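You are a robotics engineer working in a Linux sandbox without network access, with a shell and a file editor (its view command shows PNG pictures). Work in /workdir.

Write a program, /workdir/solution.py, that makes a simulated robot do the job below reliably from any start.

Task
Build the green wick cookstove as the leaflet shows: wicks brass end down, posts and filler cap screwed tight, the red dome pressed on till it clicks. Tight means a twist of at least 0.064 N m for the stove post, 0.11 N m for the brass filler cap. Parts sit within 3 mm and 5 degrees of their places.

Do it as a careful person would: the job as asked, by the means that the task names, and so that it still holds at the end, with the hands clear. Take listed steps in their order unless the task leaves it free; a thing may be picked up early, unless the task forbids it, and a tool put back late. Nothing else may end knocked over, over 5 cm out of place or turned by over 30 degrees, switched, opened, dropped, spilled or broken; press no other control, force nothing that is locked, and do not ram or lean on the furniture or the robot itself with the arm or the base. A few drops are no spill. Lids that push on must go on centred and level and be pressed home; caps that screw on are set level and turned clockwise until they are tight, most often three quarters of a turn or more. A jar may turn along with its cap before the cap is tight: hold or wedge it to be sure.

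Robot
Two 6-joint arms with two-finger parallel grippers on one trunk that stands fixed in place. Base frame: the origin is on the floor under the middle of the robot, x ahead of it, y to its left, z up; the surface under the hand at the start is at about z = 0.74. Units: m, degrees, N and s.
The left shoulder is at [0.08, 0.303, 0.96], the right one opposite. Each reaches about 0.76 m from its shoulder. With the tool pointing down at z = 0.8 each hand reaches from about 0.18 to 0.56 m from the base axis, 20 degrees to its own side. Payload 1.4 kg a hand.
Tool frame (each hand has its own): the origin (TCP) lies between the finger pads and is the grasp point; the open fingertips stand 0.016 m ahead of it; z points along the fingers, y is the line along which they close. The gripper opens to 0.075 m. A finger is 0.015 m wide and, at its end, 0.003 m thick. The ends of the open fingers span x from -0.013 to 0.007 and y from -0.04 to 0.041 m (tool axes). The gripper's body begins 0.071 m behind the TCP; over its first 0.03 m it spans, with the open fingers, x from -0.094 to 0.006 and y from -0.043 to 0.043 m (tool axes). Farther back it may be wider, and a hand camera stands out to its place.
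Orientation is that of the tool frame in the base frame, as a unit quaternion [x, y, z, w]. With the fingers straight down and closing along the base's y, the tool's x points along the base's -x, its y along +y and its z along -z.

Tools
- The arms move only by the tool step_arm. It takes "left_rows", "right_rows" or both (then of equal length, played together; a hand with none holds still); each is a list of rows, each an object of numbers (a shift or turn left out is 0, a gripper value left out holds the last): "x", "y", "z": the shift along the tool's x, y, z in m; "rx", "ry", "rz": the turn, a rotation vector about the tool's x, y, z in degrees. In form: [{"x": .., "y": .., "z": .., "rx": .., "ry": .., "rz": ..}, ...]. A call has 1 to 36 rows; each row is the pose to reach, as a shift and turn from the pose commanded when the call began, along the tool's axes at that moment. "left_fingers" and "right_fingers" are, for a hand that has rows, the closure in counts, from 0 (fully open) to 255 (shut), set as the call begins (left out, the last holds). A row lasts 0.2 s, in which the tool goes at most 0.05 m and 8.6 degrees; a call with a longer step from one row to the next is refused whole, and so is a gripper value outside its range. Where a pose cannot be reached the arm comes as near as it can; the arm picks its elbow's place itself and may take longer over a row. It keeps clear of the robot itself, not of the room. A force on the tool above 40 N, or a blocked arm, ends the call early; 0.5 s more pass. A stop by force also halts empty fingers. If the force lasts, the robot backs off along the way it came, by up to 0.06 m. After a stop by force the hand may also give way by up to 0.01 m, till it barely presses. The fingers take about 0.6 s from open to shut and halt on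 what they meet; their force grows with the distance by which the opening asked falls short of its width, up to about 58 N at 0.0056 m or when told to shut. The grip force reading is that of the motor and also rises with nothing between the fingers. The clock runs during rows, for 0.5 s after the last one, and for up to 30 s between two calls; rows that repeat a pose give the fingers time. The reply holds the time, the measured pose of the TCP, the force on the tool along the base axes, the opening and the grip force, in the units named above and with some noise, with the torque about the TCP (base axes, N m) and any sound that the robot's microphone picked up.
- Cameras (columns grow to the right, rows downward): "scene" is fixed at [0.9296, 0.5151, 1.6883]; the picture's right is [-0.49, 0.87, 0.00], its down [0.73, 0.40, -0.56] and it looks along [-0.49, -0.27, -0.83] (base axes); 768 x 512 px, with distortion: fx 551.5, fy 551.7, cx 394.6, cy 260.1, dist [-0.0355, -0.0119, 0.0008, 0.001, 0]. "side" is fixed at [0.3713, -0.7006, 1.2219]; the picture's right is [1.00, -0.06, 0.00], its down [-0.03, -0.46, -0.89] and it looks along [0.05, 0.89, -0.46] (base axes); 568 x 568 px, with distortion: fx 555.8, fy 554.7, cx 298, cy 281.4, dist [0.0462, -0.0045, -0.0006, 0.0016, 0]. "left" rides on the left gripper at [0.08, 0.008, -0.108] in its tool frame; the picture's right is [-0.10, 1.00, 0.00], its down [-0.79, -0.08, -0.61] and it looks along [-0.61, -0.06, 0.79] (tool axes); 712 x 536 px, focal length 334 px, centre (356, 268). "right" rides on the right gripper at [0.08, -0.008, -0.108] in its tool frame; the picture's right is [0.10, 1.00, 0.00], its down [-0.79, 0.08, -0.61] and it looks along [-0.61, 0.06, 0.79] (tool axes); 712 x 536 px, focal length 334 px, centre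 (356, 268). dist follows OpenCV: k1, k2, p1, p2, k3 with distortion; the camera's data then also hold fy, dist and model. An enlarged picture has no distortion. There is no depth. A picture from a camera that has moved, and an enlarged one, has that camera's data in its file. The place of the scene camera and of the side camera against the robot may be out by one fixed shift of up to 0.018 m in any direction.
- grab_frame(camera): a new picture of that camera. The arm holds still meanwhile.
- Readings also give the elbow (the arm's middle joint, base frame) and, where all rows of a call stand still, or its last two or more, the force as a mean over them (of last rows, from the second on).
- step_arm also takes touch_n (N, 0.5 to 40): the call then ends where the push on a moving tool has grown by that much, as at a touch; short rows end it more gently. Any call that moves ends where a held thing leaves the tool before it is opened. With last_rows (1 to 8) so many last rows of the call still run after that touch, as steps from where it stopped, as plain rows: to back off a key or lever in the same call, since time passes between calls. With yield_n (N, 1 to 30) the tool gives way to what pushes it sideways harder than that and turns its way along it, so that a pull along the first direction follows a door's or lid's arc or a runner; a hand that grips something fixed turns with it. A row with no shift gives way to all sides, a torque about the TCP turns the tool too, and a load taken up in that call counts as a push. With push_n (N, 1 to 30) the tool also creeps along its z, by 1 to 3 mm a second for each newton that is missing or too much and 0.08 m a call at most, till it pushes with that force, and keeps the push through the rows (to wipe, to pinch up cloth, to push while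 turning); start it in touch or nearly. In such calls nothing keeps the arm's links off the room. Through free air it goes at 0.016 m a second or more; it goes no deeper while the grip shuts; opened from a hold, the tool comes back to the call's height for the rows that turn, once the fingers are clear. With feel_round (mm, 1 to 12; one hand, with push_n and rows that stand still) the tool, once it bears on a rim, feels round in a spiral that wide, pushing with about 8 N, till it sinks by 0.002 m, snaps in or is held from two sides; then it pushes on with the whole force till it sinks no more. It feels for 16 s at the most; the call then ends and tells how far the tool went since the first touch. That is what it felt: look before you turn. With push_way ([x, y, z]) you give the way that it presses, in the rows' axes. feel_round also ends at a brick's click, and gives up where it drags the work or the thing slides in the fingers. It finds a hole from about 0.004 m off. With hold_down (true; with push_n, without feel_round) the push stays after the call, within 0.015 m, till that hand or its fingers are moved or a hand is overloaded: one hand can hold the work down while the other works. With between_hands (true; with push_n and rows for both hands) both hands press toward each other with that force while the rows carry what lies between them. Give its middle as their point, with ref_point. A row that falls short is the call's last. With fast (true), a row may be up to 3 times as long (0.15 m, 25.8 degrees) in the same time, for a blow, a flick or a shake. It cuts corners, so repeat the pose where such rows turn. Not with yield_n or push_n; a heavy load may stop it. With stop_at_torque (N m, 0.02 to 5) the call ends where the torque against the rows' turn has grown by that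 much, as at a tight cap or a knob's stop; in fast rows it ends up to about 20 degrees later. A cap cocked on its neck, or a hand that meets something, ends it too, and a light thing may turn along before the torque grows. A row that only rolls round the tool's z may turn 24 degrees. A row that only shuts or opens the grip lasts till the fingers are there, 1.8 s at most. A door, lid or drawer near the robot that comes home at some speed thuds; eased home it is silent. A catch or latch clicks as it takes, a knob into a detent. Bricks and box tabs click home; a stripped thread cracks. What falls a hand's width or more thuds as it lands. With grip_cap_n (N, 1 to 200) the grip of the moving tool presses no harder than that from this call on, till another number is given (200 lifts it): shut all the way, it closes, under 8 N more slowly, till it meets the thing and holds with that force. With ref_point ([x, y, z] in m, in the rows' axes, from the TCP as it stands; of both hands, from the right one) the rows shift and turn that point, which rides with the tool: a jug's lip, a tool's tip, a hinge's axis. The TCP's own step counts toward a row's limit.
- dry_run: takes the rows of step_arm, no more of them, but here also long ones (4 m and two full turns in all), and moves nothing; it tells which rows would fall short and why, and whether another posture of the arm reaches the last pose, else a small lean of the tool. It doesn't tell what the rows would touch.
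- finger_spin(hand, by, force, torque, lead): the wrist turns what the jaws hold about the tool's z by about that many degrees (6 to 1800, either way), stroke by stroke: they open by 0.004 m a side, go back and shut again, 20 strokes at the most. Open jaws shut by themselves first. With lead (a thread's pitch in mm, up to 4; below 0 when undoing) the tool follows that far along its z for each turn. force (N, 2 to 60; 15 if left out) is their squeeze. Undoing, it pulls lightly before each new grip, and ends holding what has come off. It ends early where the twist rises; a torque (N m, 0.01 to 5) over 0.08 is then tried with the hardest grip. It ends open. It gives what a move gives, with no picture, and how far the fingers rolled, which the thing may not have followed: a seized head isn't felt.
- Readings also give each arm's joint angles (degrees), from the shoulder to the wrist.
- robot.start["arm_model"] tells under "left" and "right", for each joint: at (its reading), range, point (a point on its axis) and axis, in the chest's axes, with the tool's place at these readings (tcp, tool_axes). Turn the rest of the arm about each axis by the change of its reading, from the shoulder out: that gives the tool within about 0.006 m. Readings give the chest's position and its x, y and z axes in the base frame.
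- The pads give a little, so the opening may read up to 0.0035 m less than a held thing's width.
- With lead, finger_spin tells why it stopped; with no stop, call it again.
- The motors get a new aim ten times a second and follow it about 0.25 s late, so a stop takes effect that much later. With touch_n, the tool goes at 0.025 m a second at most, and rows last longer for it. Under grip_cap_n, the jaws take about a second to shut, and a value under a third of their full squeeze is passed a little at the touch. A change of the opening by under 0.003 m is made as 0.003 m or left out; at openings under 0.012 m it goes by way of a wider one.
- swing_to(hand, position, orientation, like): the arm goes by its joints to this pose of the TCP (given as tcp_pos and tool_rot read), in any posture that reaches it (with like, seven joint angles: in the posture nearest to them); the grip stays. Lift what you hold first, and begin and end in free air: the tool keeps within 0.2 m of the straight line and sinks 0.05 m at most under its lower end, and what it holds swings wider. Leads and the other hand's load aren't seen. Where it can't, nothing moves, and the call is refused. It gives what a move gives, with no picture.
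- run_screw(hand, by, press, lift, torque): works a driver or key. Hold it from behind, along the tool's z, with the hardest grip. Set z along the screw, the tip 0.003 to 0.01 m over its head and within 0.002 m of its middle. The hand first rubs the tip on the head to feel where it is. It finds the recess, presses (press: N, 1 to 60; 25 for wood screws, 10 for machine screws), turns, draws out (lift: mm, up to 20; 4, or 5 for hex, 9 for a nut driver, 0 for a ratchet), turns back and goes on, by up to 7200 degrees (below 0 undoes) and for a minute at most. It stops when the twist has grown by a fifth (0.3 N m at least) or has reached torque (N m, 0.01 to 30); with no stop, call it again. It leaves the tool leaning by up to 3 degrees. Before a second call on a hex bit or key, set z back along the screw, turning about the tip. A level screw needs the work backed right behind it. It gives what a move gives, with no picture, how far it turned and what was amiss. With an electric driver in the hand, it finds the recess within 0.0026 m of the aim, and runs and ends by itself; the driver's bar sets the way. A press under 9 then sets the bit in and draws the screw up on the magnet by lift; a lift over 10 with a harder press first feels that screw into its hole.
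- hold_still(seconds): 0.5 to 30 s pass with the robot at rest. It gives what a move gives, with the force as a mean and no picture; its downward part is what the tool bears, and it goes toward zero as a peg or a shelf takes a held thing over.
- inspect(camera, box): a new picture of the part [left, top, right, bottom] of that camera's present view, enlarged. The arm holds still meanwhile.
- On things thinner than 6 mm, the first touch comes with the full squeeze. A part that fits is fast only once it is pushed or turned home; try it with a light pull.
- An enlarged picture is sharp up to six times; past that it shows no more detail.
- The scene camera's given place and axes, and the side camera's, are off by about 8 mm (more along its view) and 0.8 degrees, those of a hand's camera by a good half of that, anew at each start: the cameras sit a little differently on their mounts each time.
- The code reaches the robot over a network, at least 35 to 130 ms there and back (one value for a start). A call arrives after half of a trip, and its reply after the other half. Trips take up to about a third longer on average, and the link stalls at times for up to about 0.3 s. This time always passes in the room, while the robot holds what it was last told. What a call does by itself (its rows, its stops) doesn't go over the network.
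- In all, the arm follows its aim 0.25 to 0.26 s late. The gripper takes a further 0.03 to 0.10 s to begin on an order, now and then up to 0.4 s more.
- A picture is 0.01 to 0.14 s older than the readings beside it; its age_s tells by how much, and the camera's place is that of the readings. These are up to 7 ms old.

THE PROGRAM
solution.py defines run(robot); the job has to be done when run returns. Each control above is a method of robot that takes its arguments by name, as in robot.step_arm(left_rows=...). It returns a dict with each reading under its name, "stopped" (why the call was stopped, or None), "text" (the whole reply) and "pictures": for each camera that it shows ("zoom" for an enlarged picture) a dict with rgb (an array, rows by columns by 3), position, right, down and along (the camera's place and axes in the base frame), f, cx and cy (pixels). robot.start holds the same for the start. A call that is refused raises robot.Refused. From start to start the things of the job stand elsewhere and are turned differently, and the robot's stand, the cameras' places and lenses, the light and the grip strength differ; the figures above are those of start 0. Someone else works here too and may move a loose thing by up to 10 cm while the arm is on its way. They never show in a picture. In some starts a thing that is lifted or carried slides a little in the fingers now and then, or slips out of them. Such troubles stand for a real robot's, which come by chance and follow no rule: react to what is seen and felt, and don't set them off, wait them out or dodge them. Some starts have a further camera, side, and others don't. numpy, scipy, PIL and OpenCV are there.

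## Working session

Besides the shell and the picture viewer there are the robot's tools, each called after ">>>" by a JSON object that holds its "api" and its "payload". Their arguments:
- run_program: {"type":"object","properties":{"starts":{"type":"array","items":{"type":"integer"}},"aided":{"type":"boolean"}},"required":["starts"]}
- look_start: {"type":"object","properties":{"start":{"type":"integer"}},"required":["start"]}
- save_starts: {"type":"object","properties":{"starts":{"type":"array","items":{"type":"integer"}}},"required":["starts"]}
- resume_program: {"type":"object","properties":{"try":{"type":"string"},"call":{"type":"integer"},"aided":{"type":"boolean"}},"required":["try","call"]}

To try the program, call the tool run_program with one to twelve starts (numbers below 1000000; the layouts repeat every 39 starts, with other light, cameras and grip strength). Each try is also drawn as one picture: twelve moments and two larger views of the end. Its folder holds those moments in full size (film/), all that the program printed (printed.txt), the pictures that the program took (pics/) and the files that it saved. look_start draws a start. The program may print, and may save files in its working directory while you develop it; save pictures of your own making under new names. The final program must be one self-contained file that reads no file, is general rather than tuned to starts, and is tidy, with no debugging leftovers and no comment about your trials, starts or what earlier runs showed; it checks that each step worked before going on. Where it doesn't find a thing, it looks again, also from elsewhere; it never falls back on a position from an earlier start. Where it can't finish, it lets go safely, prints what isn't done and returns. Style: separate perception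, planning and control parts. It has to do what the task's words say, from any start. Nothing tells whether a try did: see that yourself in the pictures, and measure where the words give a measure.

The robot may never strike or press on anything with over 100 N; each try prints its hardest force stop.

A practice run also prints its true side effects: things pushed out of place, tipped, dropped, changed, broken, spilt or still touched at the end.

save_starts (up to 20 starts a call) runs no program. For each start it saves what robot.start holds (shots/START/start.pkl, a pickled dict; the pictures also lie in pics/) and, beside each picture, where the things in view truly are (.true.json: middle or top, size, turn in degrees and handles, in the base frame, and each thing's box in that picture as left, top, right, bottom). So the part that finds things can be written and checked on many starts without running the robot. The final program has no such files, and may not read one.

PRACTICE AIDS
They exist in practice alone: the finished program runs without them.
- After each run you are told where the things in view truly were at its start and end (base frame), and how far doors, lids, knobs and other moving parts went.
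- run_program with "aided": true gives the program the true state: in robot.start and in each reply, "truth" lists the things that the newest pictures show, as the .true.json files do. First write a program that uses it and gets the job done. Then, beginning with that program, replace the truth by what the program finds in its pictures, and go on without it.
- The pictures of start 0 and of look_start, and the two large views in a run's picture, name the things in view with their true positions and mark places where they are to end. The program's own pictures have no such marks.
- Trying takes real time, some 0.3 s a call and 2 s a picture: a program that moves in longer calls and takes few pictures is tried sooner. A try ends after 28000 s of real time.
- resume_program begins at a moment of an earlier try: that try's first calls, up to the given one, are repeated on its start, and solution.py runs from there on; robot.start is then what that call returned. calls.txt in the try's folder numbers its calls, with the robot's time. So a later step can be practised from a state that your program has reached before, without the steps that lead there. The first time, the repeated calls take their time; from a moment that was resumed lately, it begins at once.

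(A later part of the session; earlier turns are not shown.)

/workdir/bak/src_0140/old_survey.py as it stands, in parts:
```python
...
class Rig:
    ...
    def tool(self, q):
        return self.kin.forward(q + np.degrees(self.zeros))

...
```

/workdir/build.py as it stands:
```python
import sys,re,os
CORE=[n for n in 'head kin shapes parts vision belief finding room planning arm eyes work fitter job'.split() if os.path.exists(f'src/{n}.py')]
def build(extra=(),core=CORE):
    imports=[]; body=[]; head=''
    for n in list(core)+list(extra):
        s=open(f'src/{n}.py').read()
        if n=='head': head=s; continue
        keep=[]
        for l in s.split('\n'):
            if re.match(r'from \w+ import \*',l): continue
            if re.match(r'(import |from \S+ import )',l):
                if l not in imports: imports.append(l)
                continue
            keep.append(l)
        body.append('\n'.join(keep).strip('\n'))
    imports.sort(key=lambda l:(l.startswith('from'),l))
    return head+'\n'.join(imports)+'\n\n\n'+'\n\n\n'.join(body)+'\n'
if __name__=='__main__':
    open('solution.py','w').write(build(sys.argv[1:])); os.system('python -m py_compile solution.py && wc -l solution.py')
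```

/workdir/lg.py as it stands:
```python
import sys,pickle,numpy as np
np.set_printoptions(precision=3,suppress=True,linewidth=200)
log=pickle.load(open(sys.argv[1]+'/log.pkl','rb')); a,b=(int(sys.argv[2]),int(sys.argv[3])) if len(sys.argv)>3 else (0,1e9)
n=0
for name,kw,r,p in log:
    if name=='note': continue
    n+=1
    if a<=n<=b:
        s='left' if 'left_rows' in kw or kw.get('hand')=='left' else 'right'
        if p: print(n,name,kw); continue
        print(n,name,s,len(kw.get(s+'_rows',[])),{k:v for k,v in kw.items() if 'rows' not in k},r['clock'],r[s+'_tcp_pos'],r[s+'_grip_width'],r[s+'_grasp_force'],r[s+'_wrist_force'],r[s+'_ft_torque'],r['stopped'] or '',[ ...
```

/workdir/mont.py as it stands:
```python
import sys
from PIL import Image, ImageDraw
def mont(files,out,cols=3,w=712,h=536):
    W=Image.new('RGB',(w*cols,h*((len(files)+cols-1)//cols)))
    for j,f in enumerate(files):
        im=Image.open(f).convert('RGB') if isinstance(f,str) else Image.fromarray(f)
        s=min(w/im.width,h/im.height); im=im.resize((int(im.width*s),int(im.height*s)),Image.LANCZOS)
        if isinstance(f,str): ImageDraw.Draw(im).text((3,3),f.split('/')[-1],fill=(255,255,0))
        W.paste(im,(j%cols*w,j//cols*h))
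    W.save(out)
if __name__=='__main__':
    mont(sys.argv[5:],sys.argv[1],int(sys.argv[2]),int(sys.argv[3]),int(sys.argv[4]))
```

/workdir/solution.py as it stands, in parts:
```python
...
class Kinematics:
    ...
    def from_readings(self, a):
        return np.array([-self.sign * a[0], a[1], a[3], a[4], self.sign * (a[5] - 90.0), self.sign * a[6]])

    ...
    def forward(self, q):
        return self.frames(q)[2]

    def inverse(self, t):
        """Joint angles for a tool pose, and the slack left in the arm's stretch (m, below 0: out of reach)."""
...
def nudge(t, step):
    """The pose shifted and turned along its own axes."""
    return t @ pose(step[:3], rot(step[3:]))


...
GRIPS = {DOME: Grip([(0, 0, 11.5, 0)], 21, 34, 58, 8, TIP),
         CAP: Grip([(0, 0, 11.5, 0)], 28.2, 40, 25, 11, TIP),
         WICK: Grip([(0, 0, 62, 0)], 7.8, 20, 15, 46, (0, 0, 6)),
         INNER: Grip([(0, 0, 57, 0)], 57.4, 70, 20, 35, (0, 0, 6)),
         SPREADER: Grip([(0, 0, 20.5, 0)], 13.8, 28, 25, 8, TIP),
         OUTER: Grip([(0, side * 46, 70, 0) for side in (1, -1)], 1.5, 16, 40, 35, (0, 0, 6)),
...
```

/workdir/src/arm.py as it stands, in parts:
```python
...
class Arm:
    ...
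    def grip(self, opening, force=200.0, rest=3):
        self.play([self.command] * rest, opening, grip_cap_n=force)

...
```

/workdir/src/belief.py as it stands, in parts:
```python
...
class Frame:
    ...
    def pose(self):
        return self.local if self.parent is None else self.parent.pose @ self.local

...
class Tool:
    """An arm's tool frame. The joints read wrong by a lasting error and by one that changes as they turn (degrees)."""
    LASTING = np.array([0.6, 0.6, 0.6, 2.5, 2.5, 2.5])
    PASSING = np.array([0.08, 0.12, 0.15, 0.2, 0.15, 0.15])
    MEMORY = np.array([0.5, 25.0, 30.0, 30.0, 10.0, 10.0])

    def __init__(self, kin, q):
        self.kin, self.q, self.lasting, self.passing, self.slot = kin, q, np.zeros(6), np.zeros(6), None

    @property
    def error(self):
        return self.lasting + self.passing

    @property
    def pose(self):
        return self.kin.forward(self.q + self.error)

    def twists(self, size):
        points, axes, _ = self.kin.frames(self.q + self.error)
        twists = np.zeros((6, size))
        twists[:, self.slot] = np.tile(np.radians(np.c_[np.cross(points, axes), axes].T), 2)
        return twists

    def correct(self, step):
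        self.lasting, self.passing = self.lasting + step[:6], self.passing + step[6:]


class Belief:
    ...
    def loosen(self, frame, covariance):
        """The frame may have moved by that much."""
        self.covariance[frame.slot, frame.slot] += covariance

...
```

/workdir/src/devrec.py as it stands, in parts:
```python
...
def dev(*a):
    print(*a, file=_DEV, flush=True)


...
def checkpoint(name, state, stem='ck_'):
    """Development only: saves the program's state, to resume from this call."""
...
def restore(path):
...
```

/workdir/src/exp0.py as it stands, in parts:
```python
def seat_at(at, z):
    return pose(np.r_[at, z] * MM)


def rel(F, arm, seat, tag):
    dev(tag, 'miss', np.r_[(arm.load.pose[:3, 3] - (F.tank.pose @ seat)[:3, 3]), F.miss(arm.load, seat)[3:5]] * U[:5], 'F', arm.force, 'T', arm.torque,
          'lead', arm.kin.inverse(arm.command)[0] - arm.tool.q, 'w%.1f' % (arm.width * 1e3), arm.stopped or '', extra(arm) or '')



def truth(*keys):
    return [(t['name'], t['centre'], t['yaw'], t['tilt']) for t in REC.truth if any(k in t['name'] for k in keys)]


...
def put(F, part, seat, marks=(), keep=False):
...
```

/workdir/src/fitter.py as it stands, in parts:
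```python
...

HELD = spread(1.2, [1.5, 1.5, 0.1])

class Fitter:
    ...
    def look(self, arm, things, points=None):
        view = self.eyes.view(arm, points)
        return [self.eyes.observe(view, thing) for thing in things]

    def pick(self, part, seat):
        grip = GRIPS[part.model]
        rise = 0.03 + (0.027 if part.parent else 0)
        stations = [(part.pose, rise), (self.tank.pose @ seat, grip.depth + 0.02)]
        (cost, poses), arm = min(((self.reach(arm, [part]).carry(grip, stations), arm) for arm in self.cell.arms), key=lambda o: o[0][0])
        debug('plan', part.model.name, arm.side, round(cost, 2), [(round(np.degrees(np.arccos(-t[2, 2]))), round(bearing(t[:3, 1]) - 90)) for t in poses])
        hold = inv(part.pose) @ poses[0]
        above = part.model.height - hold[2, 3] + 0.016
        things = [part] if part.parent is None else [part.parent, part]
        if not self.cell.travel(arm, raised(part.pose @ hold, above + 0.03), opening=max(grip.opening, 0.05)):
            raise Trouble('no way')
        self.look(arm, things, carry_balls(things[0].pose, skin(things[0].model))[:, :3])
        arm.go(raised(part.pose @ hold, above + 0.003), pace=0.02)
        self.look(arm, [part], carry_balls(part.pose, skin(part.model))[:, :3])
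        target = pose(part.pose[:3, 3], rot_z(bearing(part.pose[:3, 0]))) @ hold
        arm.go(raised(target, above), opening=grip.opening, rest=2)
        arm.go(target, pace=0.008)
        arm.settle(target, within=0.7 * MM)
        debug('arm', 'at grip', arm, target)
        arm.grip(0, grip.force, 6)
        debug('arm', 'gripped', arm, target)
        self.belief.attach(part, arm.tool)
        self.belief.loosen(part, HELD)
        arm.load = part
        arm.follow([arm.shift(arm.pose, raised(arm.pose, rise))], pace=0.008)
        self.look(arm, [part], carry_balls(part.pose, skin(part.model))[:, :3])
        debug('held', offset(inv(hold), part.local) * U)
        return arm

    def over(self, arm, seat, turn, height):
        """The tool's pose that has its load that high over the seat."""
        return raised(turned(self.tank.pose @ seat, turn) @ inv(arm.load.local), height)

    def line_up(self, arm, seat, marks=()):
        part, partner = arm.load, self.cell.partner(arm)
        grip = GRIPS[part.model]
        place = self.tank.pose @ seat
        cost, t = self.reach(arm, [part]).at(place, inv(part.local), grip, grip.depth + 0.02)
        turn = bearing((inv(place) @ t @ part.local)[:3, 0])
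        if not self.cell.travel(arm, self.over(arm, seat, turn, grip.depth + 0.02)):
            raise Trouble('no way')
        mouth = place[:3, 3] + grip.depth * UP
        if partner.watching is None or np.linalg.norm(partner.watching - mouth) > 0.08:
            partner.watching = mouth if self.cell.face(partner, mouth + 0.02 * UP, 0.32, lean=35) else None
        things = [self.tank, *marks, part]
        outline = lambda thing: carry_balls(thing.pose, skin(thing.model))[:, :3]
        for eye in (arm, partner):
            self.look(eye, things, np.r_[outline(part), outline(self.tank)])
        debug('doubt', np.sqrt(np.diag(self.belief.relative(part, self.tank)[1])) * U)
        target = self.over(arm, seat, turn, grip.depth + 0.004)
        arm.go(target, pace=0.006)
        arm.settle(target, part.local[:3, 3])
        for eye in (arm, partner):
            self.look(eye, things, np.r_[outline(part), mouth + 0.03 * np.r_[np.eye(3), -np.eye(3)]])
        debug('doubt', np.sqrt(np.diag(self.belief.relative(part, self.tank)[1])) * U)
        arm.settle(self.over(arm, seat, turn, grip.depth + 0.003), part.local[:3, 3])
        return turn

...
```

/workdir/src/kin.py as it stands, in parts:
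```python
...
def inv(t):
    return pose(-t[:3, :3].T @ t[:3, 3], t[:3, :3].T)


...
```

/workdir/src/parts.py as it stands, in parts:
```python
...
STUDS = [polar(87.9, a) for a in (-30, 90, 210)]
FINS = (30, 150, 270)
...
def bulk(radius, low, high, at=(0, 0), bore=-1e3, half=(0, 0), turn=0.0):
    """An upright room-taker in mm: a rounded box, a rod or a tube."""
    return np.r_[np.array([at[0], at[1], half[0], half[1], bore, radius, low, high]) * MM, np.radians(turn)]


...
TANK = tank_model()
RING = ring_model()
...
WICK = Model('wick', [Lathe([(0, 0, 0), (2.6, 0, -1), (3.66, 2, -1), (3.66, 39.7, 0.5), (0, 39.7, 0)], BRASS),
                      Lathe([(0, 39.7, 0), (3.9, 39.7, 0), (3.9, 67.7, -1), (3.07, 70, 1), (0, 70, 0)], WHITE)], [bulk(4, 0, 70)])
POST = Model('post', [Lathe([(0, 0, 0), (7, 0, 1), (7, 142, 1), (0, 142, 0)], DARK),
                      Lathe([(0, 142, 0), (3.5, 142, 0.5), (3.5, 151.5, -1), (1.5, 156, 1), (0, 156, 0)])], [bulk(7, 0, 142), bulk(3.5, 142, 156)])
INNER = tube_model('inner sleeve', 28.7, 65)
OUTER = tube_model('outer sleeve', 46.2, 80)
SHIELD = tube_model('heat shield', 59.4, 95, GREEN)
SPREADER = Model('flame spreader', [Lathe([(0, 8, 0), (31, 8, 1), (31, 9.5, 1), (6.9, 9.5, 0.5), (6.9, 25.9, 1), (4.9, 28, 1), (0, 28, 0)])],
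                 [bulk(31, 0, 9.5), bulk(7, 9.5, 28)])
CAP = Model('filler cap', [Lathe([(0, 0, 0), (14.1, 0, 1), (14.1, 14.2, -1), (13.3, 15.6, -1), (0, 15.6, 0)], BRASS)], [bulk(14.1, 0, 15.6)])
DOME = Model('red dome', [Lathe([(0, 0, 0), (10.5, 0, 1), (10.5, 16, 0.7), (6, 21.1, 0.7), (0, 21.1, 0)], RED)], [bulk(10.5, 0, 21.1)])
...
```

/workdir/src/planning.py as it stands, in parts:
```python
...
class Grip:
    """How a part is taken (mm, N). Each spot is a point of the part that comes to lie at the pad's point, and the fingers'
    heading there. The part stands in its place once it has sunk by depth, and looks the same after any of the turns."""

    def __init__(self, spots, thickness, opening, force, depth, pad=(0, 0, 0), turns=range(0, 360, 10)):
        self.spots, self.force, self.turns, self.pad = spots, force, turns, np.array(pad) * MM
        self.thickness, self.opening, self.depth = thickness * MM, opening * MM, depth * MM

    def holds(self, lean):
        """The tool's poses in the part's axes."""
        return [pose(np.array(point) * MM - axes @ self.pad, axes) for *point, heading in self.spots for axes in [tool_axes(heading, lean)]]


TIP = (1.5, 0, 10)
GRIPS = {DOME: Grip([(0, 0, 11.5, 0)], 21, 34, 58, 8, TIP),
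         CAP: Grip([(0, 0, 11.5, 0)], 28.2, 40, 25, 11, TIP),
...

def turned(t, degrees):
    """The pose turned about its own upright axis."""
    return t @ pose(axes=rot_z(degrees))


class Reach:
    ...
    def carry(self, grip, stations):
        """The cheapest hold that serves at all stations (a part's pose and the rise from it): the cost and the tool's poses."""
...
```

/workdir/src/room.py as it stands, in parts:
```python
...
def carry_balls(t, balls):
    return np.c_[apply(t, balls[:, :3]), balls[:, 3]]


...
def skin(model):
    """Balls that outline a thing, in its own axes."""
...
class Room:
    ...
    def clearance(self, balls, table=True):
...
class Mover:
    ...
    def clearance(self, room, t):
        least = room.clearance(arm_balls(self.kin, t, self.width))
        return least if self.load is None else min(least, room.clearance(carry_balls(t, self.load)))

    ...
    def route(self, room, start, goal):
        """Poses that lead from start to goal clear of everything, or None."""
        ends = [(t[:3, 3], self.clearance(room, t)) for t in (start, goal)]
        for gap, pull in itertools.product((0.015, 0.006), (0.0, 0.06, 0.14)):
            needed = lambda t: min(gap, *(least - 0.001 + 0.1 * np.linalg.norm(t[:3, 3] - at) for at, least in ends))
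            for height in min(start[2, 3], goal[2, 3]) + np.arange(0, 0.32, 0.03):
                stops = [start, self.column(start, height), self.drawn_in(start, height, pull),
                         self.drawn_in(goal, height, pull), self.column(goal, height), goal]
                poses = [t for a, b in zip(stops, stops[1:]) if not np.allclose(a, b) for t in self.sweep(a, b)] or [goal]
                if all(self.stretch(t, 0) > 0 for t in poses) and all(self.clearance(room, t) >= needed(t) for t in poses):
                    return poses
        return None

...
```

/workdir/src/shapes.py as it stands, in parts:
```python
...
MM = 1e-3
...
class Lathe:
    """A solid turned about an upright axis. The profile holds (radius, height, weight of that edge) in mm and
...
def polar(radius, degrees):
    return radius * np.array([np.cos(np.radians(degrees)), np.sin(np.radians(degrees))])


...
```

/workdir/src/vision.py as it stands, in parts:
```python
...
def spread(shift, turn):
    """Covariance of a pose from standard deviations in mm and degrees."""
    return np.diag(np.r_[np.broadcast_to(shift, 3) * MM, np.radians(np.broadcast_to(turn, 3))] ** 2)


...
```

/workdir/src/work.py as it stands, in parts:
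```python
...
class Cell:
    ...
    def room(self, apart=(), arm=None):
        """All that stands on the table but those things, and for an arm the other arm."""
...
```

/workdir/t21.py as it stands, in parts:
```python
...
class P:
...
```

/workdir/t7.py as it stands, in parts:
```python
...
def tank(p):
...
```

View /workdir/start0/pics/000_scene.png

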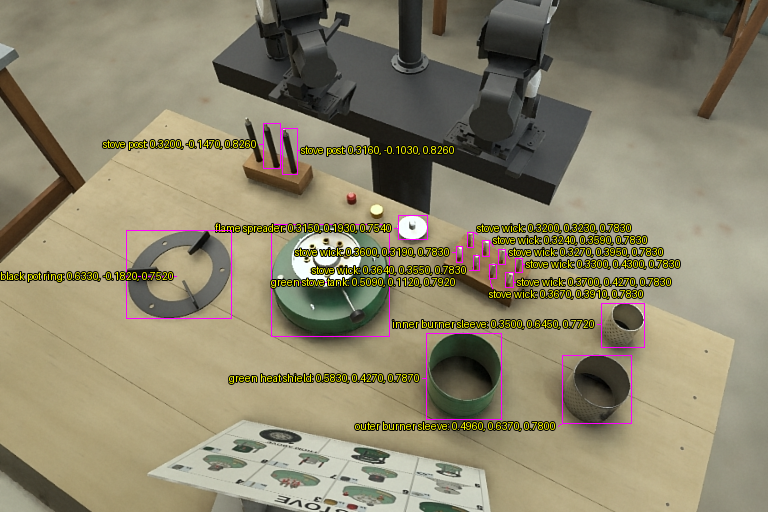

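```bash
cd /workdir; cp -r src bak/src_$(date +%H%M); python - <<'E'
import re
def sub(f,a,b):
    s=open(f).read(); assert a in s,(f,a); open(f,'w').write(s.replace(a,b))
sub('src/parts.py',"""[Lathe([(0, 8, 0), (31, 8, 1), (31, 9.5, 1), (6.9, 9.5, 0.5), (6.9, 25.9, 1), (4.9, 28, 1), (0, 28, 0)])],
                 [bulk(31, 0, 9.5), bulk(7, 9.5, 28)])""","""[Lathe([(0, 8, 0), (31, 8, 1), (31, 10.5, 1), (7, 10.5, 0.4), (7, 26, 0.7), (5, 28, 0.7), (0, 28, 0)])],
                 [bulk(31, 0, 10.5), bulk(7, 10.5, 28)])""")
sub('src/planning.py',"""    heading there. The part stands in its place once it has sunk by depth, and looks the same after any of the turns.\"\"\"

    def __init__(self, spots, thickness, opening, force, depth, pad=(0, 0, 0), turns=range(0, 360, 10)):
        self.spots, self.force, self.turns, self.pad = spots, force, turns, np.array(pad) * MM
        self.thickness, self.opening, self.depth = thickness * MM, opening * MM, depth * MM
""","""    heading there. The part comes in at the height rise over its seat, meets the seat's mouth at the height depth, and looks
    the same after any of the turns.\"\"\"

    def __init__(self, spots, thickness, opening, force, depth, rise, pad=(0, 0, 0), turns=range(0, 360, 10)):
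        self.spots, self.force, self.turns, self.pad = spots, force, turns, np.array(pad) * MM
        self.thickness, self.opening, self.depth, self.rise = np.array([thickness, opening, depth, rise]) * MM
""")
s=open('src/planning.py').read()
a=s.index('GRIPS = {'); b=s.index('def turned')
s=s[:a]+'''GRIPS = {DOME: Grip([(0, 0, 11.5, 0)], 21, 34, 58, 8, 25, TIP),
         CAP: Grip([(0, 0, 11.5, 0)], 28.2, 40, 25, 9, 28, TIP),
         WICK: Grip([(0, 0, 62, 0)], 7.8, 20, 15, 46, 66, (0, 0, 6)),
         INNER: Grip([(0, 0, 57, 0)], 57.4, 70, 20, 30, 48, (0, 0, 6)),
         SPREADER: Grip([(0, 0, 21.5, 0)], 13.8, 28, 25, 8, 26, TIP),
         OUTER: Grip([(0, side * 46, 70, 0) for side in (1, -1)], 1.5, 14, 40, 30, 98, (0, 0, 6)),
         POST: Grip([(0, 0, 120, 0)], 14, 28, 25, 10.7, 30),
         SHIELD: Grip([(0, side * 59.2, 85, 0) for side in (1, -1)], 1.5, 14, 40, 6, 128, (0, 0, 6)),
         RING: Grip([(*polar(54, FINS[0]), 15, FINS[0] + way) for way in (0, 180)], 4.6, 22, 58, 14, 32, TIP, (0, 120, 240))}


'''+s[b:]
open('src/planning.py','w').write(s)
sub('src/room.py',"""        ends = [(t[:3, 3], self.clearance(room, t)) for t in (start, goal)]
""","""        ends = [(t[:3, 3], self.clearance(room, t)) for t in (start, goal)]
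        if ends[1][1] <= 0:
            return None
""")
sub('src/belief.py',"PASSING = np.array([0.08, 0.12, 0.15, 0.2, 0.15, 0.15])","PASSING = np.array([0.1, 0.17, 0.2, 0.3, 0.22, 0.22])")
sub('src/fitter.py',"(self.tank.pose @ seat, grip.depth + 0.02)]","(self.tank.pose @ seat, grip.rise)]")
sub('src/fitter.py',"grip, grip.depth + 0.02)","grip, grip.rise)")
sub('src/fitter.py',"self.over(arm, seat, turn, grip.depth + 0.02)","self.over(arm, seat, turn, grip.rise)")
sub('src/fitter.py',"self.belief.loosen(part, HELD)","about = carry(inv(part.local))\n        self.belief.loosen(part, about @ HELD @ about.T)")
sub('src/fitter.py',"HELD = spread(1.2, [1.5, 1.5, 0.1])","HELD = spread([1.0, 1.5, 1.0], [1.5, 2.5, 1.5])")
E
cat > src/exp12.py <<'E'
def test(robot):
    F = restore('/workdir/runs/017_start0/ck_579.pkl'); cell = F.cell
    put(F, cell.named[OUTER], seat_at((0, 0), 95), [cell.named[SPREADER]])
    dev(truth('sleeve', 'tank', 'spreader'))
    R = cell.arms[1]
    posts = sorted(cell.named[POST], key=lambda w: np.linalg.norm(w.pose[:2, 3] - R.kin.base[:2]))
    seats = sorted([seat_at(at, 56.3) for at in STUDS], key=lambda s: np.linalg.norm((F.tank.pose @ s)[:2, 3] - R.kin.base[:2]))
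    arm, turn = put(F, posts[0], seats[0], keep=True)
    for eye in cell.arms: F.look(eye, [F.tank, posts[0]], np.r_[carry_balls(posts[0].pose, skin(POST))[:, :3], carry_balls(F.tank.pose, skin(TANK))[:, :3]])
    rel(F, arm, seats[0], 'seen')
    dev(truth('post'))
    checkpoint('post on', (F, arm, turn, seats[0]))
E
python build.py devrec exp0 exp12
```

```text
1589 solution.py
```

>>> {"api": "resume_program", "payload": {"try": "017_start0", "call": 579, "aided": true}}

```text
start 0: the program ran to its end; ended at 734 s after 71 calls; force stops 0; side effects: ks post3 is still touched; picture: runs/018_start0/film.png
truly, at the start (base frame, m): green stove tank middle [0.509, 0.112, 0.792], turned -79.0 degrees; stove wick middle [0.33, 0.43, 0.783], turned -95.0 degrees; stove wick middle [0.327, 0.395, 0.783], turned -95.0 degrees; stove wick middle [0.324, 0.359, 0.783], turned -95.0 degrees; stove wick middle [0.32, 0.323, 0.783], turned -95.0 degrees; stove wick middle [0.37, 0.427, 0.783], turned -95.0 degrees; stove wick middle [0.367, 0.391, 0.783], turned -95.0 degrees; stove wick middle [0.364, 0.355, 0.783], turned -95.0 degrees; stove wick middle [0.36, 0.319, 0.783], turned -95.0 degrees; inner burner sleeve middle [0.35, 0.645, 0.772], turned -65.0 degrees; outer burner sleeve middle [0.496, 0.637, 0.78], turned 54.0 degrees; green heat shield middle [0.583, 0.427, 0.787], turned -147.0 degrees; flame spreader middle [0.315, 0.193, 0.754], turned -15.0 degrees; black pot ring middle [0.633, -0.182, 0.752], turned -89.0 degrees; stove post middle [0.316, -0.103, 0.826], turned -85.0 degrees; stove post middle [0.32, -0.147, 0.826], turned -85.0 degrees
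truly, at the end (base frame, m): green stove tank middle [0.509, 0.113, 0.792], turned -79.0 degrees; stove wick middle [0.502, 0.077, 0.83], turned -139.0 degrees; stove wick middle [0.53, 0.082, 0.83], turned -138.0 degrees; stove wick middle [0.545, 0.106, 0.83], turned -119.0 degrees; stove wick middle [0.473, 0.12, 0.83], turned -138.0 degrees; stove wick middle [0.488, 0.144, 0.83], turned -117.0 degrees; stove wick middle [0.478, 0.093, 0.83], turned -119.0 degrees; stove wick middle [0.516, 0.149, 0.83], turned -129.0 degrees; inner burner sleeve middle [0.509, 0.113, 0.867], turned -134.0 degrees; outer burner sleeve middle [0.508, 0.113, 0.875], turned -8.0 degrees; green heat shield middle [0.583, 0.427, 0.787], turned -147.0 degrees; flame spreader middle [0.508, 0.113, 0.906], turned -14.0 degrees; black pot ring middle [0.633, -0.182, 0.752], turned -89.0 degrees; stove post middle [0.316, -0.103, 0.826], turned -85.0 degrees; stove post middle [0.32, -0.147, 0.826], turned -85.0 degrees; stove post middle [0.488, 0.034, 0.885], turned -68.0 degrees
```

```bash
cd /workdir; cut -c1-260 runs/018_start0/dev.txt; ls runs/018_start0/pics | tail -8
```

```text
[579 1] plan outer sleeve left 0.68 [(24, 30), (24, -29)]
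[581 1] obs outer sleeve f729 score 0.70 n506 [-1.19 -2.5  -0.01  0.13  0.08 -0.03]
[583 1] obs outer sleeve f626 score 0.72 n454 [ 0.68 -1.43 -0.7   0.01  0.13 -0.09]
[590 1] at grip w14.0 F [-1.   0.5  0. ] T [ 0.02  0.   -0.04] [ 0.63 -0.07  1.31  0.03 -0.22  0.04]  
[591 1] gripped w2.4 F [0.1 0.4 0. ] T [-0.04  0.01 -0.02] [ 1.04 -0.6   1.31 -0.01 -0.25 -0.1 ]  
[593 1] obs outer sleeve f559 score 0.75 n335 [ 3.56  1.02  1.5   0.94  0.24 -1.75]
[593 1] held [ 2.11  1.6   0.3   1.    0.5  -1.7 ]
[597 1] obs tank f548 score 0.83 n142 [ 0.89 -0.19  0.69 -0.04 -0.11 -0.07]
[597 1] obs flame spreader f548 score 0.00 n0 [-0.05 -0.61  0.63 -0.11 -0.04 -0.06]
[597 1] obs outer sleeve f548 score 0.74 n328 [ 0.45 -0.36  0.58 -0.08 -0.14 -0.07]
[598 1] obs tank f613 score 0.82 n383 [ 0.88 -0.01 -1.64 -0.06  0.05 -0.2 ]
[598 1] obs flame spreader f613 score 0.65 n76 [ 0.64 -0.76 -2.71 -0.11  0.27 -0.21]
[598 2] obs outer sleeve f613 score 0.88 n145 [-0.11  0.64 -1.26 -0.36  0.19 -0.08]
[598 2] doubt [0.1  0.15 0.13 0.05 0.04 3.19]
[605 2] obs tank f572 score 0.83 n208 [ 0.05 -0.47  0.07 -0.34 -0.17 -0.1 ]
[605 2] obs flame spreader f572 score 0.69 n70 [-1.17 -1.67  0.56 -0.29  0.23 -0.04]
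[605 2] obs outer sleeve f572 score 0.75 n341 [ 0.08  0.38 -0.58 -0.13 -0.08 -0.08]
[606 2] obs tank f1336 score 0.82 n239 [ 0.21 -0.43  0.67  0.14  0.09  0.07]
[606 2] obs flame spreader f1336 score 0.00 n0 [-0.38 -0.34  0.4   0.03 -0.03  0.01]
[606 2] obs outer sleeve f1336 score 0.75 n373 [-1.09 -0.24  0.45 -0.18 -0.19  0.08]
[606 2] doubt [0.07 0.11 0.1  0.04 0.04 3.19]
start miss [-0.04 -0.19 33.02 -0.11  0.11] F [-2.4  1.3 -1.8] T [-0.04  0.   -0.01] lead [-0.07 -0.28  0.29 -0.69  0.35 -0.37] w2.4  
25 miss [-3.1   0.65 23.07 -0.55  0.42] F [ 1.9 -1.  -1. ] T [-0.05  0.07 -0.05] lead [-0.02 -0.14 -0.03 -0.48  0.21 -0.17] w2.4  
4 miss [-1.96 -0.41  3.37 -0.33  0.06] F [ 1.3 -0.1 -0.9] T [-0.03  0.06  0.  ] lead [ 0.02  0.08 -0.21 -0.11  0.23 -0.11] w2.4  
-1 miss [-1.9   0.01 -0.81 -0.33  0.06] F [ 0.5 -0.5  4.5] T [ 0.02  0.14 -0.01] lead [-0.02  0.12 -0.07 -0.27  0.2  -0.16] w2.4  
-5 miss [-1.56  0.08 -1.38 -0.23 -0.12] F [ 0.6 -0.4  8.1] T [ 0.13  0.29 -0.02] lead [-0.05  0.42  0.19 -0.63  0.22 -0.14] w2.4  
[616 2] obs tank f651 score 0.81 n199 [ 0.17 -0.18  1.54 -0.12 -0.22 -0.04]
[616 2] obs outer sleeve f651 score 0.69 n384 [-0.63 -0.81  0.42 -0.4   0.03  0.02]
[617 2] obs tank f1285 score 0.79 n358 [ 0.01  0.13  0.28  0.1   0.13 -0.02]
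[617 3] obs outer sleeve f1285 score 0.75 n336 [-0.54  1.07 -0.07  0.11 -0.33 -0.03]
[617 3] seated outer sleeve [-0.82 -1.   -0.53 -0.3  -0.06 -0.  ]
CHECKPOINT outer sleeve 617
[('green stove tank', [0.509, 0.113, 0.792], -79.0, 0), ('inner burner sleeve', [0.509, 0.113, 0.867], -134.0, 0), ('outer burner sleeve', [0.508, 0.113, 0.875], -8.0, 0), ('flame spreader', [0.508, 0.113, 0.906], -14.0, 0)]
[617 3] plan post right 0.53 [(28, 25), (28, 41)]
[619 3] obs post block f1127 score 0.74 n118 [ 4.03  0.3  -6.41 -0.21  0.56  0.14]
[619 3] obs post f1127 score 0.85 n193 [-3.7   2.32 -3.48  0.04 -0.14 -0.03]
[621 3] obs post f740 score 0.84 n155 [ 0.04  0.34  1.03 -0.21 -0.04  0.  ]
[625 3] at grip w28.0 F [-0.3 -0.9  0.3] T [0.02 0.02 0.06] [ 0.25 -0.16 -0.03 -0.16  0.13 -0.14]  
[626 3] gripped w12.8 F [0.1 0.2 0.2] T [ 0.03 -0.02 -0.03] [ 0.34 -0.55 -0.23 -0.04  0.19 -0.38]  
[628 3] obs post f549 score 0.92 n138 [-2.71  3.32  1.46  0.43  1.02 -0.02]
[628 3] held [-2.08  3.14  1.47 -0.05  0.55  0.36]
[632 3] obs tank f474 score 0.84 n266 [-2.72 -0.96  1.05 -0.18  0.48 -0.35]
[632 3] obs post f474 score 0.70 n118 [ 2.21  1.27  0.94  0.17 -0.48 -0.27]
[633 3] obs tank f535 score 0.82 n293 [-0.42 -0.21 -2.02 -0.09 -0.12  0.14]
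[633 3] obs post f535 score 0.86 n65 [ 0.2   0.34 -1.48 -0.01 -0.04  0.17]
[633 3] doubt [0.12 0.14 0.15 0.07 0.06 1.51]
[637 4] obs tank f476 score 0.84 n273 [-2.72 -0.52  1.87  0.15  0.18  0.19]
[637 4] obs post f476 score 0.63 n119 [ 2.91 -0.25  1.2  -0.13 -0.25  0.22]
[638 4] obs tank f790 score 0.76 n179 [-0.14 -0.1   0.14 -0.02 -0.08  0.04]
[638 4] obs post f790 score 0.83 n91 [-0.19  0.16  0.04  0.1   0.1   0.02]
[638 4] doubt [0.11 0.12 0.12 0.05 0.05 1.52]
start miss [ 0.66  0.92 15.88 -0.15 -0.16] F [-2.  -2.2 -1.8] T [ 0.02 -0.03  0.  ] lead [ 0.34 -0.19  0.07 -0.11  0.22  0.07] w12.8  
6 miss [ 6.15  1.71  7.8  -1.04 -0.37] F [0.3 1.  3.5] T [-0.02  0.06 -0.03] lead [ 0.31  0.26 -0.31  1.14 -0.06  0.02] w12.8  
-1 miss [18.29 10.18  6.94 -3.35 -1.04] F [3.4 2.5 7.7] T [-0.06  0.06 -0.04] lead [ 0.35  0.18  0.39  2.93 -0.09 -0.03] w12.4  
[649 4] obs tank f580 score 0.76 n309 [ 0.29  0.34 -0.07  0.04 -0.05 -0.01]
[649 4] obs post f580 score 0.09 n72 [-3.08  5.62 -2.72  0.92  0.33 -0.12]
[650 4] obs tank f473 score 0.80 n273 [ 3.11 -0.38 -2.46 -0.25 -0.26 -0.33]
[650 4] obs post f473 score 0.32 n119 [-0.07  1.81 -1.24  0.5  -0.39 -0.26]
seen miss [18.22 12.49  9.02 -3.67 -1.25] F [3.4 2.5 7.7] T [-0.06  0.06 -0.04] lead [ 0.39  0.36  0.08  3.12 -0.11 -0.04] w12.4  
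[('stove post', [0.316, -0.103, 0.826], -85.0, 0), ('stove post', [0.32, -0.147, 0.826], -85.0, 0)]
CHECKPOINT post on 650
699_zoom.json
699_zoom.png
700_zoom.json
700_zoom.png
711_zoom.json
711_zoom.png
712_zoom.json
712_zoom.png
```

View /workdir/runs/018_start0/film.png

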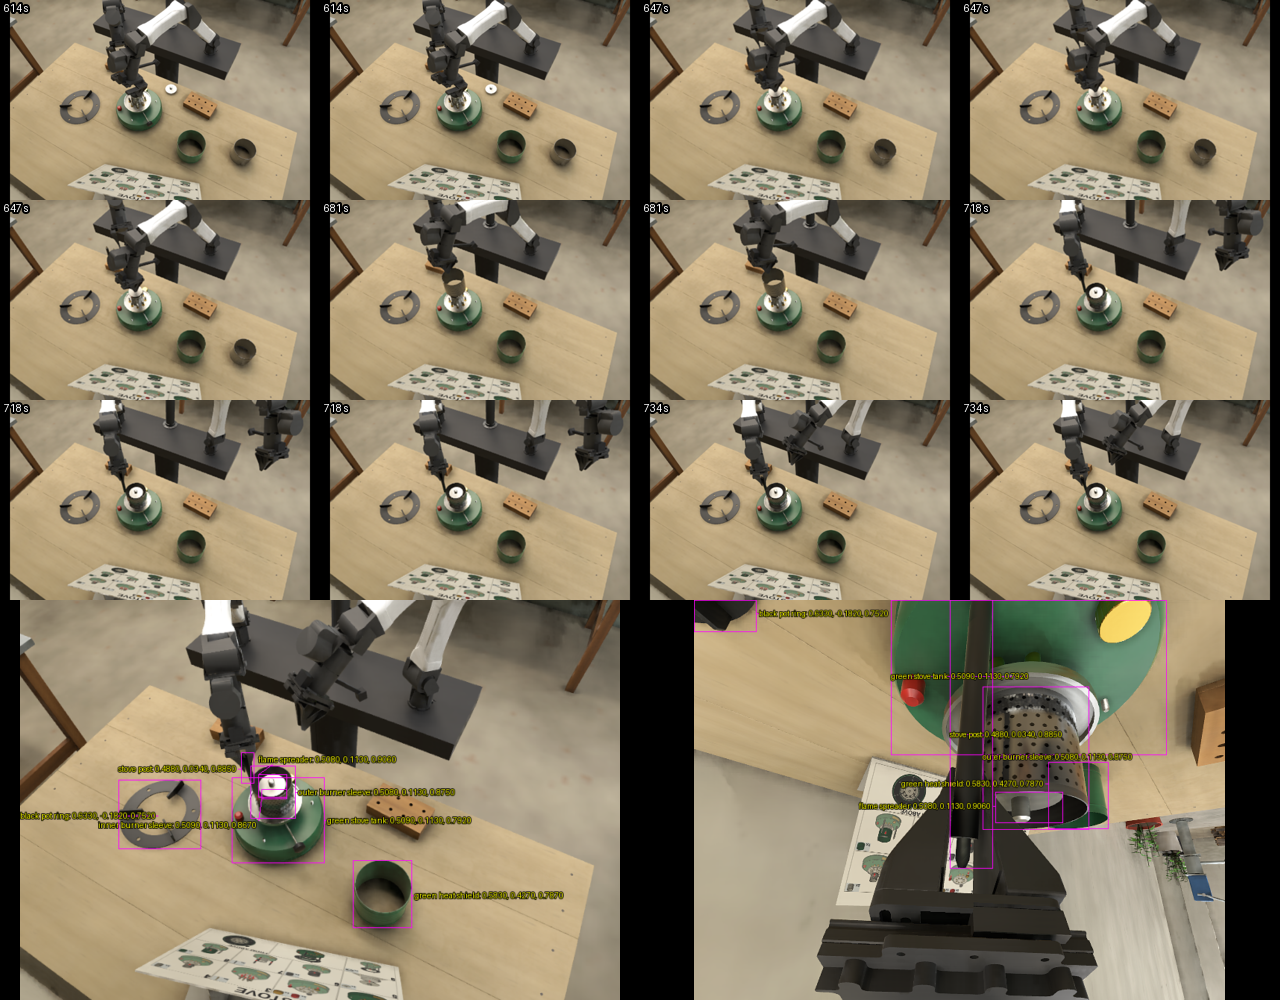

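```bash
cd /workdir; python mont.py v/m.png 2 712 536 runs/018_start0/pics/{699,700,711,712}_zoom.png; python lg.py runs/018_start0 58 71
```

```text
58 inspect {'camera': 'right', 'box': [124, 0, 623, 376]}
59 inspect {'camera': 'left', 'box': [207, 79, 508, 305]}
60 step_arm right 1 {} 725.4 [0.4872, 0.0391, 0.9344] 0.0128 23.4 [0.7, 0.3, -0.9] [0.0, -0.05, -0.02]  
61 step_arm right 1 {} 726.2 [0.4849, 0.0389, 0.9308] 0.0128 22.7 [1.1, 0.9, -1.3] [0.01, -0.01, -0.01]  
62 step_arm right 1 {} 727.0 [0.4852, 0.0386, 0.9311] 0.0128 23.3 [-1.0, -0.2, -0.6] [-0.02, 0.02, 0.02]  
63 step_arm right 1 {} 727.7 [0.4858, 0.0393, 0.9341] 0.0128 23.8 [-1.9, -1.5, -1.7] [0.03, 0.0, 0.04]  
64 step_arm right 1 {} 728.5 [0.4853, 0.0375, 0.9318] 0.0128 23.2 [1.7, 1.1, -0.1] [0.01, 0.03, 0.0]  
65 step_arm right 1 {} 729.3 [0.4851, 0.0382, 0.9307] 0.0128 23.1 [1.4, 0.5, -0.6] [-0.04, -0.02, 0.0]  
66 step_arm right 1 {} 730.2 [0.4866, 0.0384, 0.9332] 0.0128 22.9 [1.1, 2.2, 0.2] [0.03, 0.02, -0.02]  
67 step_arm right 1 {} 731.0 [0.4867, 0.0383, 0.9342] 0.0128 23.4 [-2.0, -2.2, -1.8] [0.02, -0.03, 0.0]  
68 step_arm right 4 {} 732.4 [0.4907, 0.0378, 0.9262] 0.0128 22.8 [0.3, 1.0, 3.5] [-0.02, 0.06, -0.03]  
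69 step_arm right 2 {} 733.4 [0.4987, 0.0433, 0.9256] 0.0124 22.0 [3.4, 2.5, 7.7] [-0.06, 0.06, -0.04]  
70 inspect {'camera': 'left', 'box': [269, 0, 679, 308]}
71 inspect {'camera': 'right', 'box': [201, 0, 703, 378]}
```

View /workdir/v/m.png

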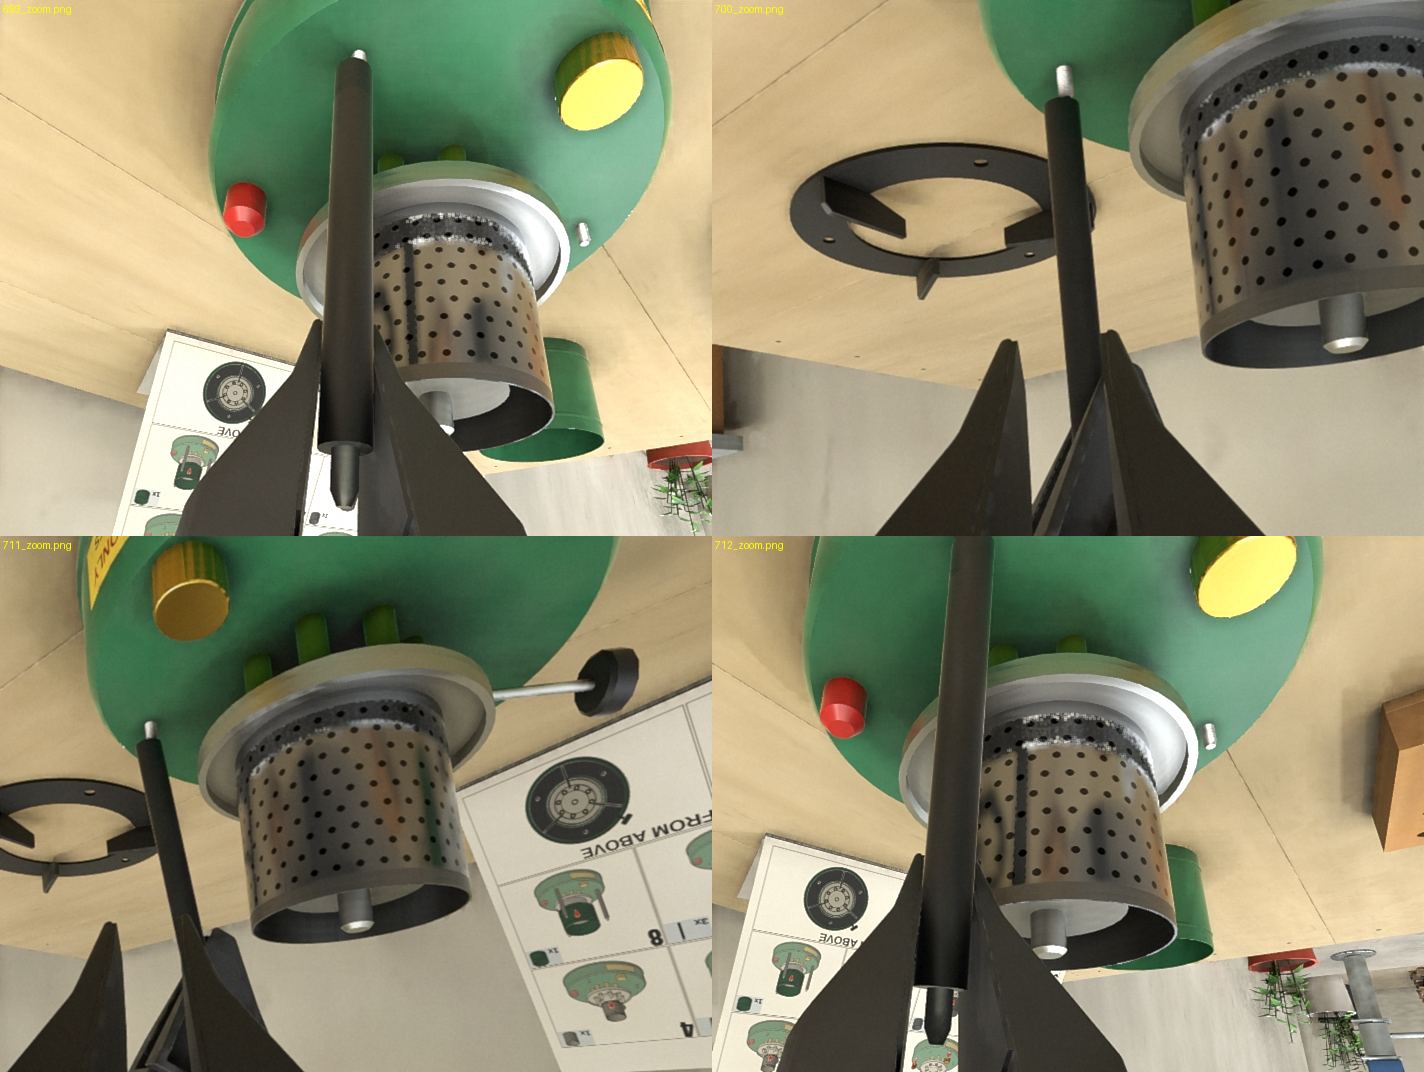

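```bash
cd /workdir; cat t21.py | head -40; ls runs; cat > t22.py <<'E'
# per joint lag data
import sys,pickle,numpy as np,importlib.util,os
os.chdir('/tmp')
spec=importlib.util.spec_from_file_location('solution','/workdir/solution.py'); S=importlib.util.module_from_spec(spec); sys.modules['solution']=S; spec.loader.exec_module(S)
from solution import *
import pickle as P
def load(path):
    class Un(P.Unpickler):
        def find_class(self,m,n):
            return getattr(S,n) if hasattr(S,n) and not m.startswith(('numpy','scipy','builtins')) else super().find_class(m,n)
        def persistent_load(self,k):
            models={m.name:m for m in vars(S).values() if isinstance(m,Model)}
            return None if k=='robot' else models[k[6:]] if k[:6]=='model:' else GRIPS[models[k[5:]]] if k[:5]=='grip:' else getattr(S,k[6:])
    return Un(open(path,'rb')).load()[1]
if __name__=='__main__':
  D=[]
  for run,ck in (('015_start0','014_start0/ck_214'),('016_start0','015_start0/ck_297'),('017_start0','016_start0/ck_545'),('018_start0','017_start0/ck_579')):
    F=load('/workdir/runs/'+ck+'.pkl'); A={a.side:a for a in F.cell.arms}
    cmd={s:a.command for s,a in A.items()}; q={s:a.tool.q for s,a in A.items()}
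    log=P.load(open('/workdir/runs/'+run+'/log.pkl','rb'))
    for name,kw,r,p in log:
        if name!='step_arm': continue
        s='left' if 'left_rows' in kw else 'right'; K=A[s].kin
        cs=[nudge(cmd[s],np.r_[[w['x'],w['y'],w['z']],np.radians([w['rx'],w['ry'],w['rz']])]) for w in kw[s+'_rows']]
        read=pose(r[s+'_tcp_pos'],K.forward(K.from_readings(r[s+'_joint angles']))[:3,:3]); qa=K.inverse(read)[0]
        qc=[K.inverse(c)[0] for c in [cmd[s]]+cs]
        D.append(dict(run=run,side=s,q0=q[s],q1=qa,qc=np.array(qc),F=np.array(r[s+'_wrist_force']),T=np.array(r[s+'_ft_torque']),w=r[s+'_grip_width'],raw=K.from_readings(r[s+'_joint angles']),t=r['clock']))
        cmd[s]=cs[-1] if not r['stopped'] and 'out of reach' not in r['text'] else read; q[s]=qa
  P.dump(D,open('/workdir/v/lag.pkl','wb')); print(len(D))
  for d in D[-22:]:
    print(d['side'][0],len(d['qc'])-1,'dc',d['qc'][-1]-d['qc'][0],'dq',d['q1']-d['q0'],'lag',d['qc'][-1]-d['q1'])
E
python t22.py
```

```text
from shapefit import *
from parts import *
class P:
    def __init__(s,d): s.__dict__.update(d)
O=observed('runs/017_start0','flame spreader')
def sp(p):
    p=P(p); return [Lathe([(0,8,0),(p.r,8,1),(p.r,p.t,1),(p.k,p.t,.4),(p.k,p.h,.7),(p.k2,28,.7),(0,28,0)])]
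par=dict(r=31,t=10.8,k=7,h=26,k2=5)
V=[[Picture(loadpic(o['file'])),o['fit'],[(hand_solids(13 if 2<=i<=6 else 30),s) for s in o['screens']]] for i,o in enumerate(O) if o['score']>0]
V=[v for v in V if v[0].f>1000]
for v in V: v[1]=max((match(v[0],sp(par),nudge(v[1],np.r_[0,0,dz,0,0,0]),spread(1.5,1),v[2]) for dz in(-.002,0,.002)),key=lambda f:f.score).pose
par=shapefit(sp,par,['t','k','h','k2'],V,widths=(2,1.5,1,.7,.7),posecov=spread(2,1))
ims=[draw(v[0],[visible_edges(v[0],sp(par),v[1],v[2],gap=4)],2) for v in V]
print([round(refine(v[0],sp(par),v[1],spread(1,1),v[2]).score,2) for v in V])
003_start18
004_start0
005_start0
006_start14
006_start20
007_start0
008_start0
008_start31
009_start0
010_start0
011_start0
012_start0
013_start0
014_start0
015_start0
016_start0
017_start0
018_start0
368
r 3 dc [ 0.48  0.57 -0.06 -0.21 -0.53 -0.21] dq [ 0.55  0.29  0.44 -0.63 -0.42 -0.04] lag [ 0.59 -0.24 -0.16  0.45 -0.22 -0.69]
r 7 dc [ -0.02   4.97   8.6  -13.58   0.02  -0.  ] dq [ -0.02   4.82   8.79 -13.71   0.06   0.  ] lag [ 0.59 -0.09 -0.35  0.59 -0.26 -0.7 ]
r 1 dc [ 0.47 -0.1  -0.33  0.52 -0.21 -0.56] dq [ 0.38  0.01 -0.32  0.32 -0.19 -0.48] lag [ 0.68 -0.2  -0.35  0.8  -0.28 -0.78]
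r 1 dc [ 0.16 -0.11 -0.07  0.27 -0.05 -0.18] dq [ 0.23  0.05 -0.31  0.56 -0.22 -0.33] lag [ 0.61 -0.35 -0.12  0.51 -0.11 -0.63]
r 6 dc [0. 0. 0. 0. 0. 0.] dq [-0.14  0.01  0.04 -0.05  0.07 -0.15] lag [ 0.75 -0.36 -0.16  0.56 -0.18 -0.48]
r 8 dc [-0.   -5.28 -9.51 14.8   0.    0.  ] dq [ 0.05 -5.21 -9.21 14.62  0.02  0.04] lag [ 0.7  -0.44 -0.46  0.75 -0.2  -0.52]
l 17 dc [ 79.77 -38.    24.5    7.56  -2.04  -6.87] dq [ 79.97 -37.92  24.06   7.76  -1.79  -6.57] lag [-0.25 -0.08 -0.17  0.4  -0.27 -0.25]
r 8 dc [ 14.47  58.33 -81.65  23.34   1.04   1.28] dq [ 14.89  57.38 -80.7   23.11   0.26   0.72] lag [ 0.28  0.5  -1.41  0.97  0.58  0.03]
l 14 dc [-85.18  -8.77  38.58 -44.96   3.49   6.11] dq [-85.22  -9.04  38.29 -43.84   2.92   5.61] lag [-0.21  0.2   0.12 -0.72  0.29  0.25]
r 3 dc [ 0.07 -0.43  3.96 -3.72  0.26 -0.44] dq [ 0.06  0.13  3.2  -2.83  0.22 -0.07] lag [ 0.28 -0.06 -0.65  0.08  0.62 -0.34]
r 1 dc [ 0.22 -0.05 -0.51  0.06  0.5  -0.27] dq [ 0.04 -0.1  -0.21 -0.39  0.73 -0.25] lag [ 0.46 -0.   -0.95  0.53  0.4  -0.36]
r 1 dc [ 0.18  0.04 -0.34  0.37 -0.08 -0.06] dq [ 0.29  0.06 -0.28  0.31 -0.14 -0.08] lag [ 0.36 -0.03 -1.01  0.58  0.47 -0.35]
r 1 dc [ 0.12  0.01 -0.17  0.02  0.09 -0.02] dq [-0.02 -0.06 -0.51 -0.03  0.26  0.  ] lag [ 0.49  0.04 -0.67  0.64  0.3  -0.37]
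r 1 dc [ 0.09 -0.06  0.43 -0.08 -0.08  0.03] dq [ 0.18  0.08  0.49  0.03 -0.14  0.03] lag [ 0.41 -0.1  -0.73  0.54  0.36 -0.37]
r 1 dc [-0.09 -0.12  0.04 -0.1   0.03  0.01] dq [-0.07  0.03 -0.11  0.09  0.09 -0.02] lag [ 0.39 -0.25 -0.58  0.35  0.3  -0.33]
r 1 dc [-0.05 -0.14  0.13 -0.17 -0.04  0.03] dq [ 0.   -0.02 -0.56  0.28  0.05 -0.02] lag [ 0.33 -0.37  0.11 -0.1   0.22 -0.29]
r 1 dc [-0.05 -0.13  0.58 -0.39 -0.08  0.04] dq [-0.1  -0.03  0.45 -0.02 -0.05  0.01] lag [ 0.38 -0.48  0.25 -0.46  0.19 -0.26]
r 1 dc [ 0.01 -0.11  0.22 -0.37 -0.04  0.03] dq [ 0.09 -0.37  1.   -0.93 -0.1  -0.09] lag [ 0.3  -0.21 -0.53  0.09  0.25 -0.14]
r 1 dc [-0.07  0.19 -0.57  0.37  0.04  0.11] dq [-0.08  0.09 -0.64  0.25 -0.01 -0.02] lag [ 0.31 -0.12 -0.46  0.22  0.3  -0.01]
r 1 dc [-0.02  0.12 -0.06  0.17  0.05  0.12] dq [-0.05  0.19 -0.59  0.5   0.12  0.04] lag [ 0.34 -0.19  0.07 -0.11  0.22  0.07]
r 4 dc [-0.32 -0.06  2.64 -2.16 -0.28  0.04] dq [-0.29 -0.52  3.03 -3.41 -0.01  0.09] lag [ 0.31  0.26 -0.31  1.14 -0.06  0.02]
r 2 dc [-0.02 -0.1   1.71 -1.6  -0.    0.  ] dq [-0.06 -0.01  1.   -3.39  0.03  0.05] lag [ 0.35  0.18  0.39  2.93 -0.09 -0.03]
```

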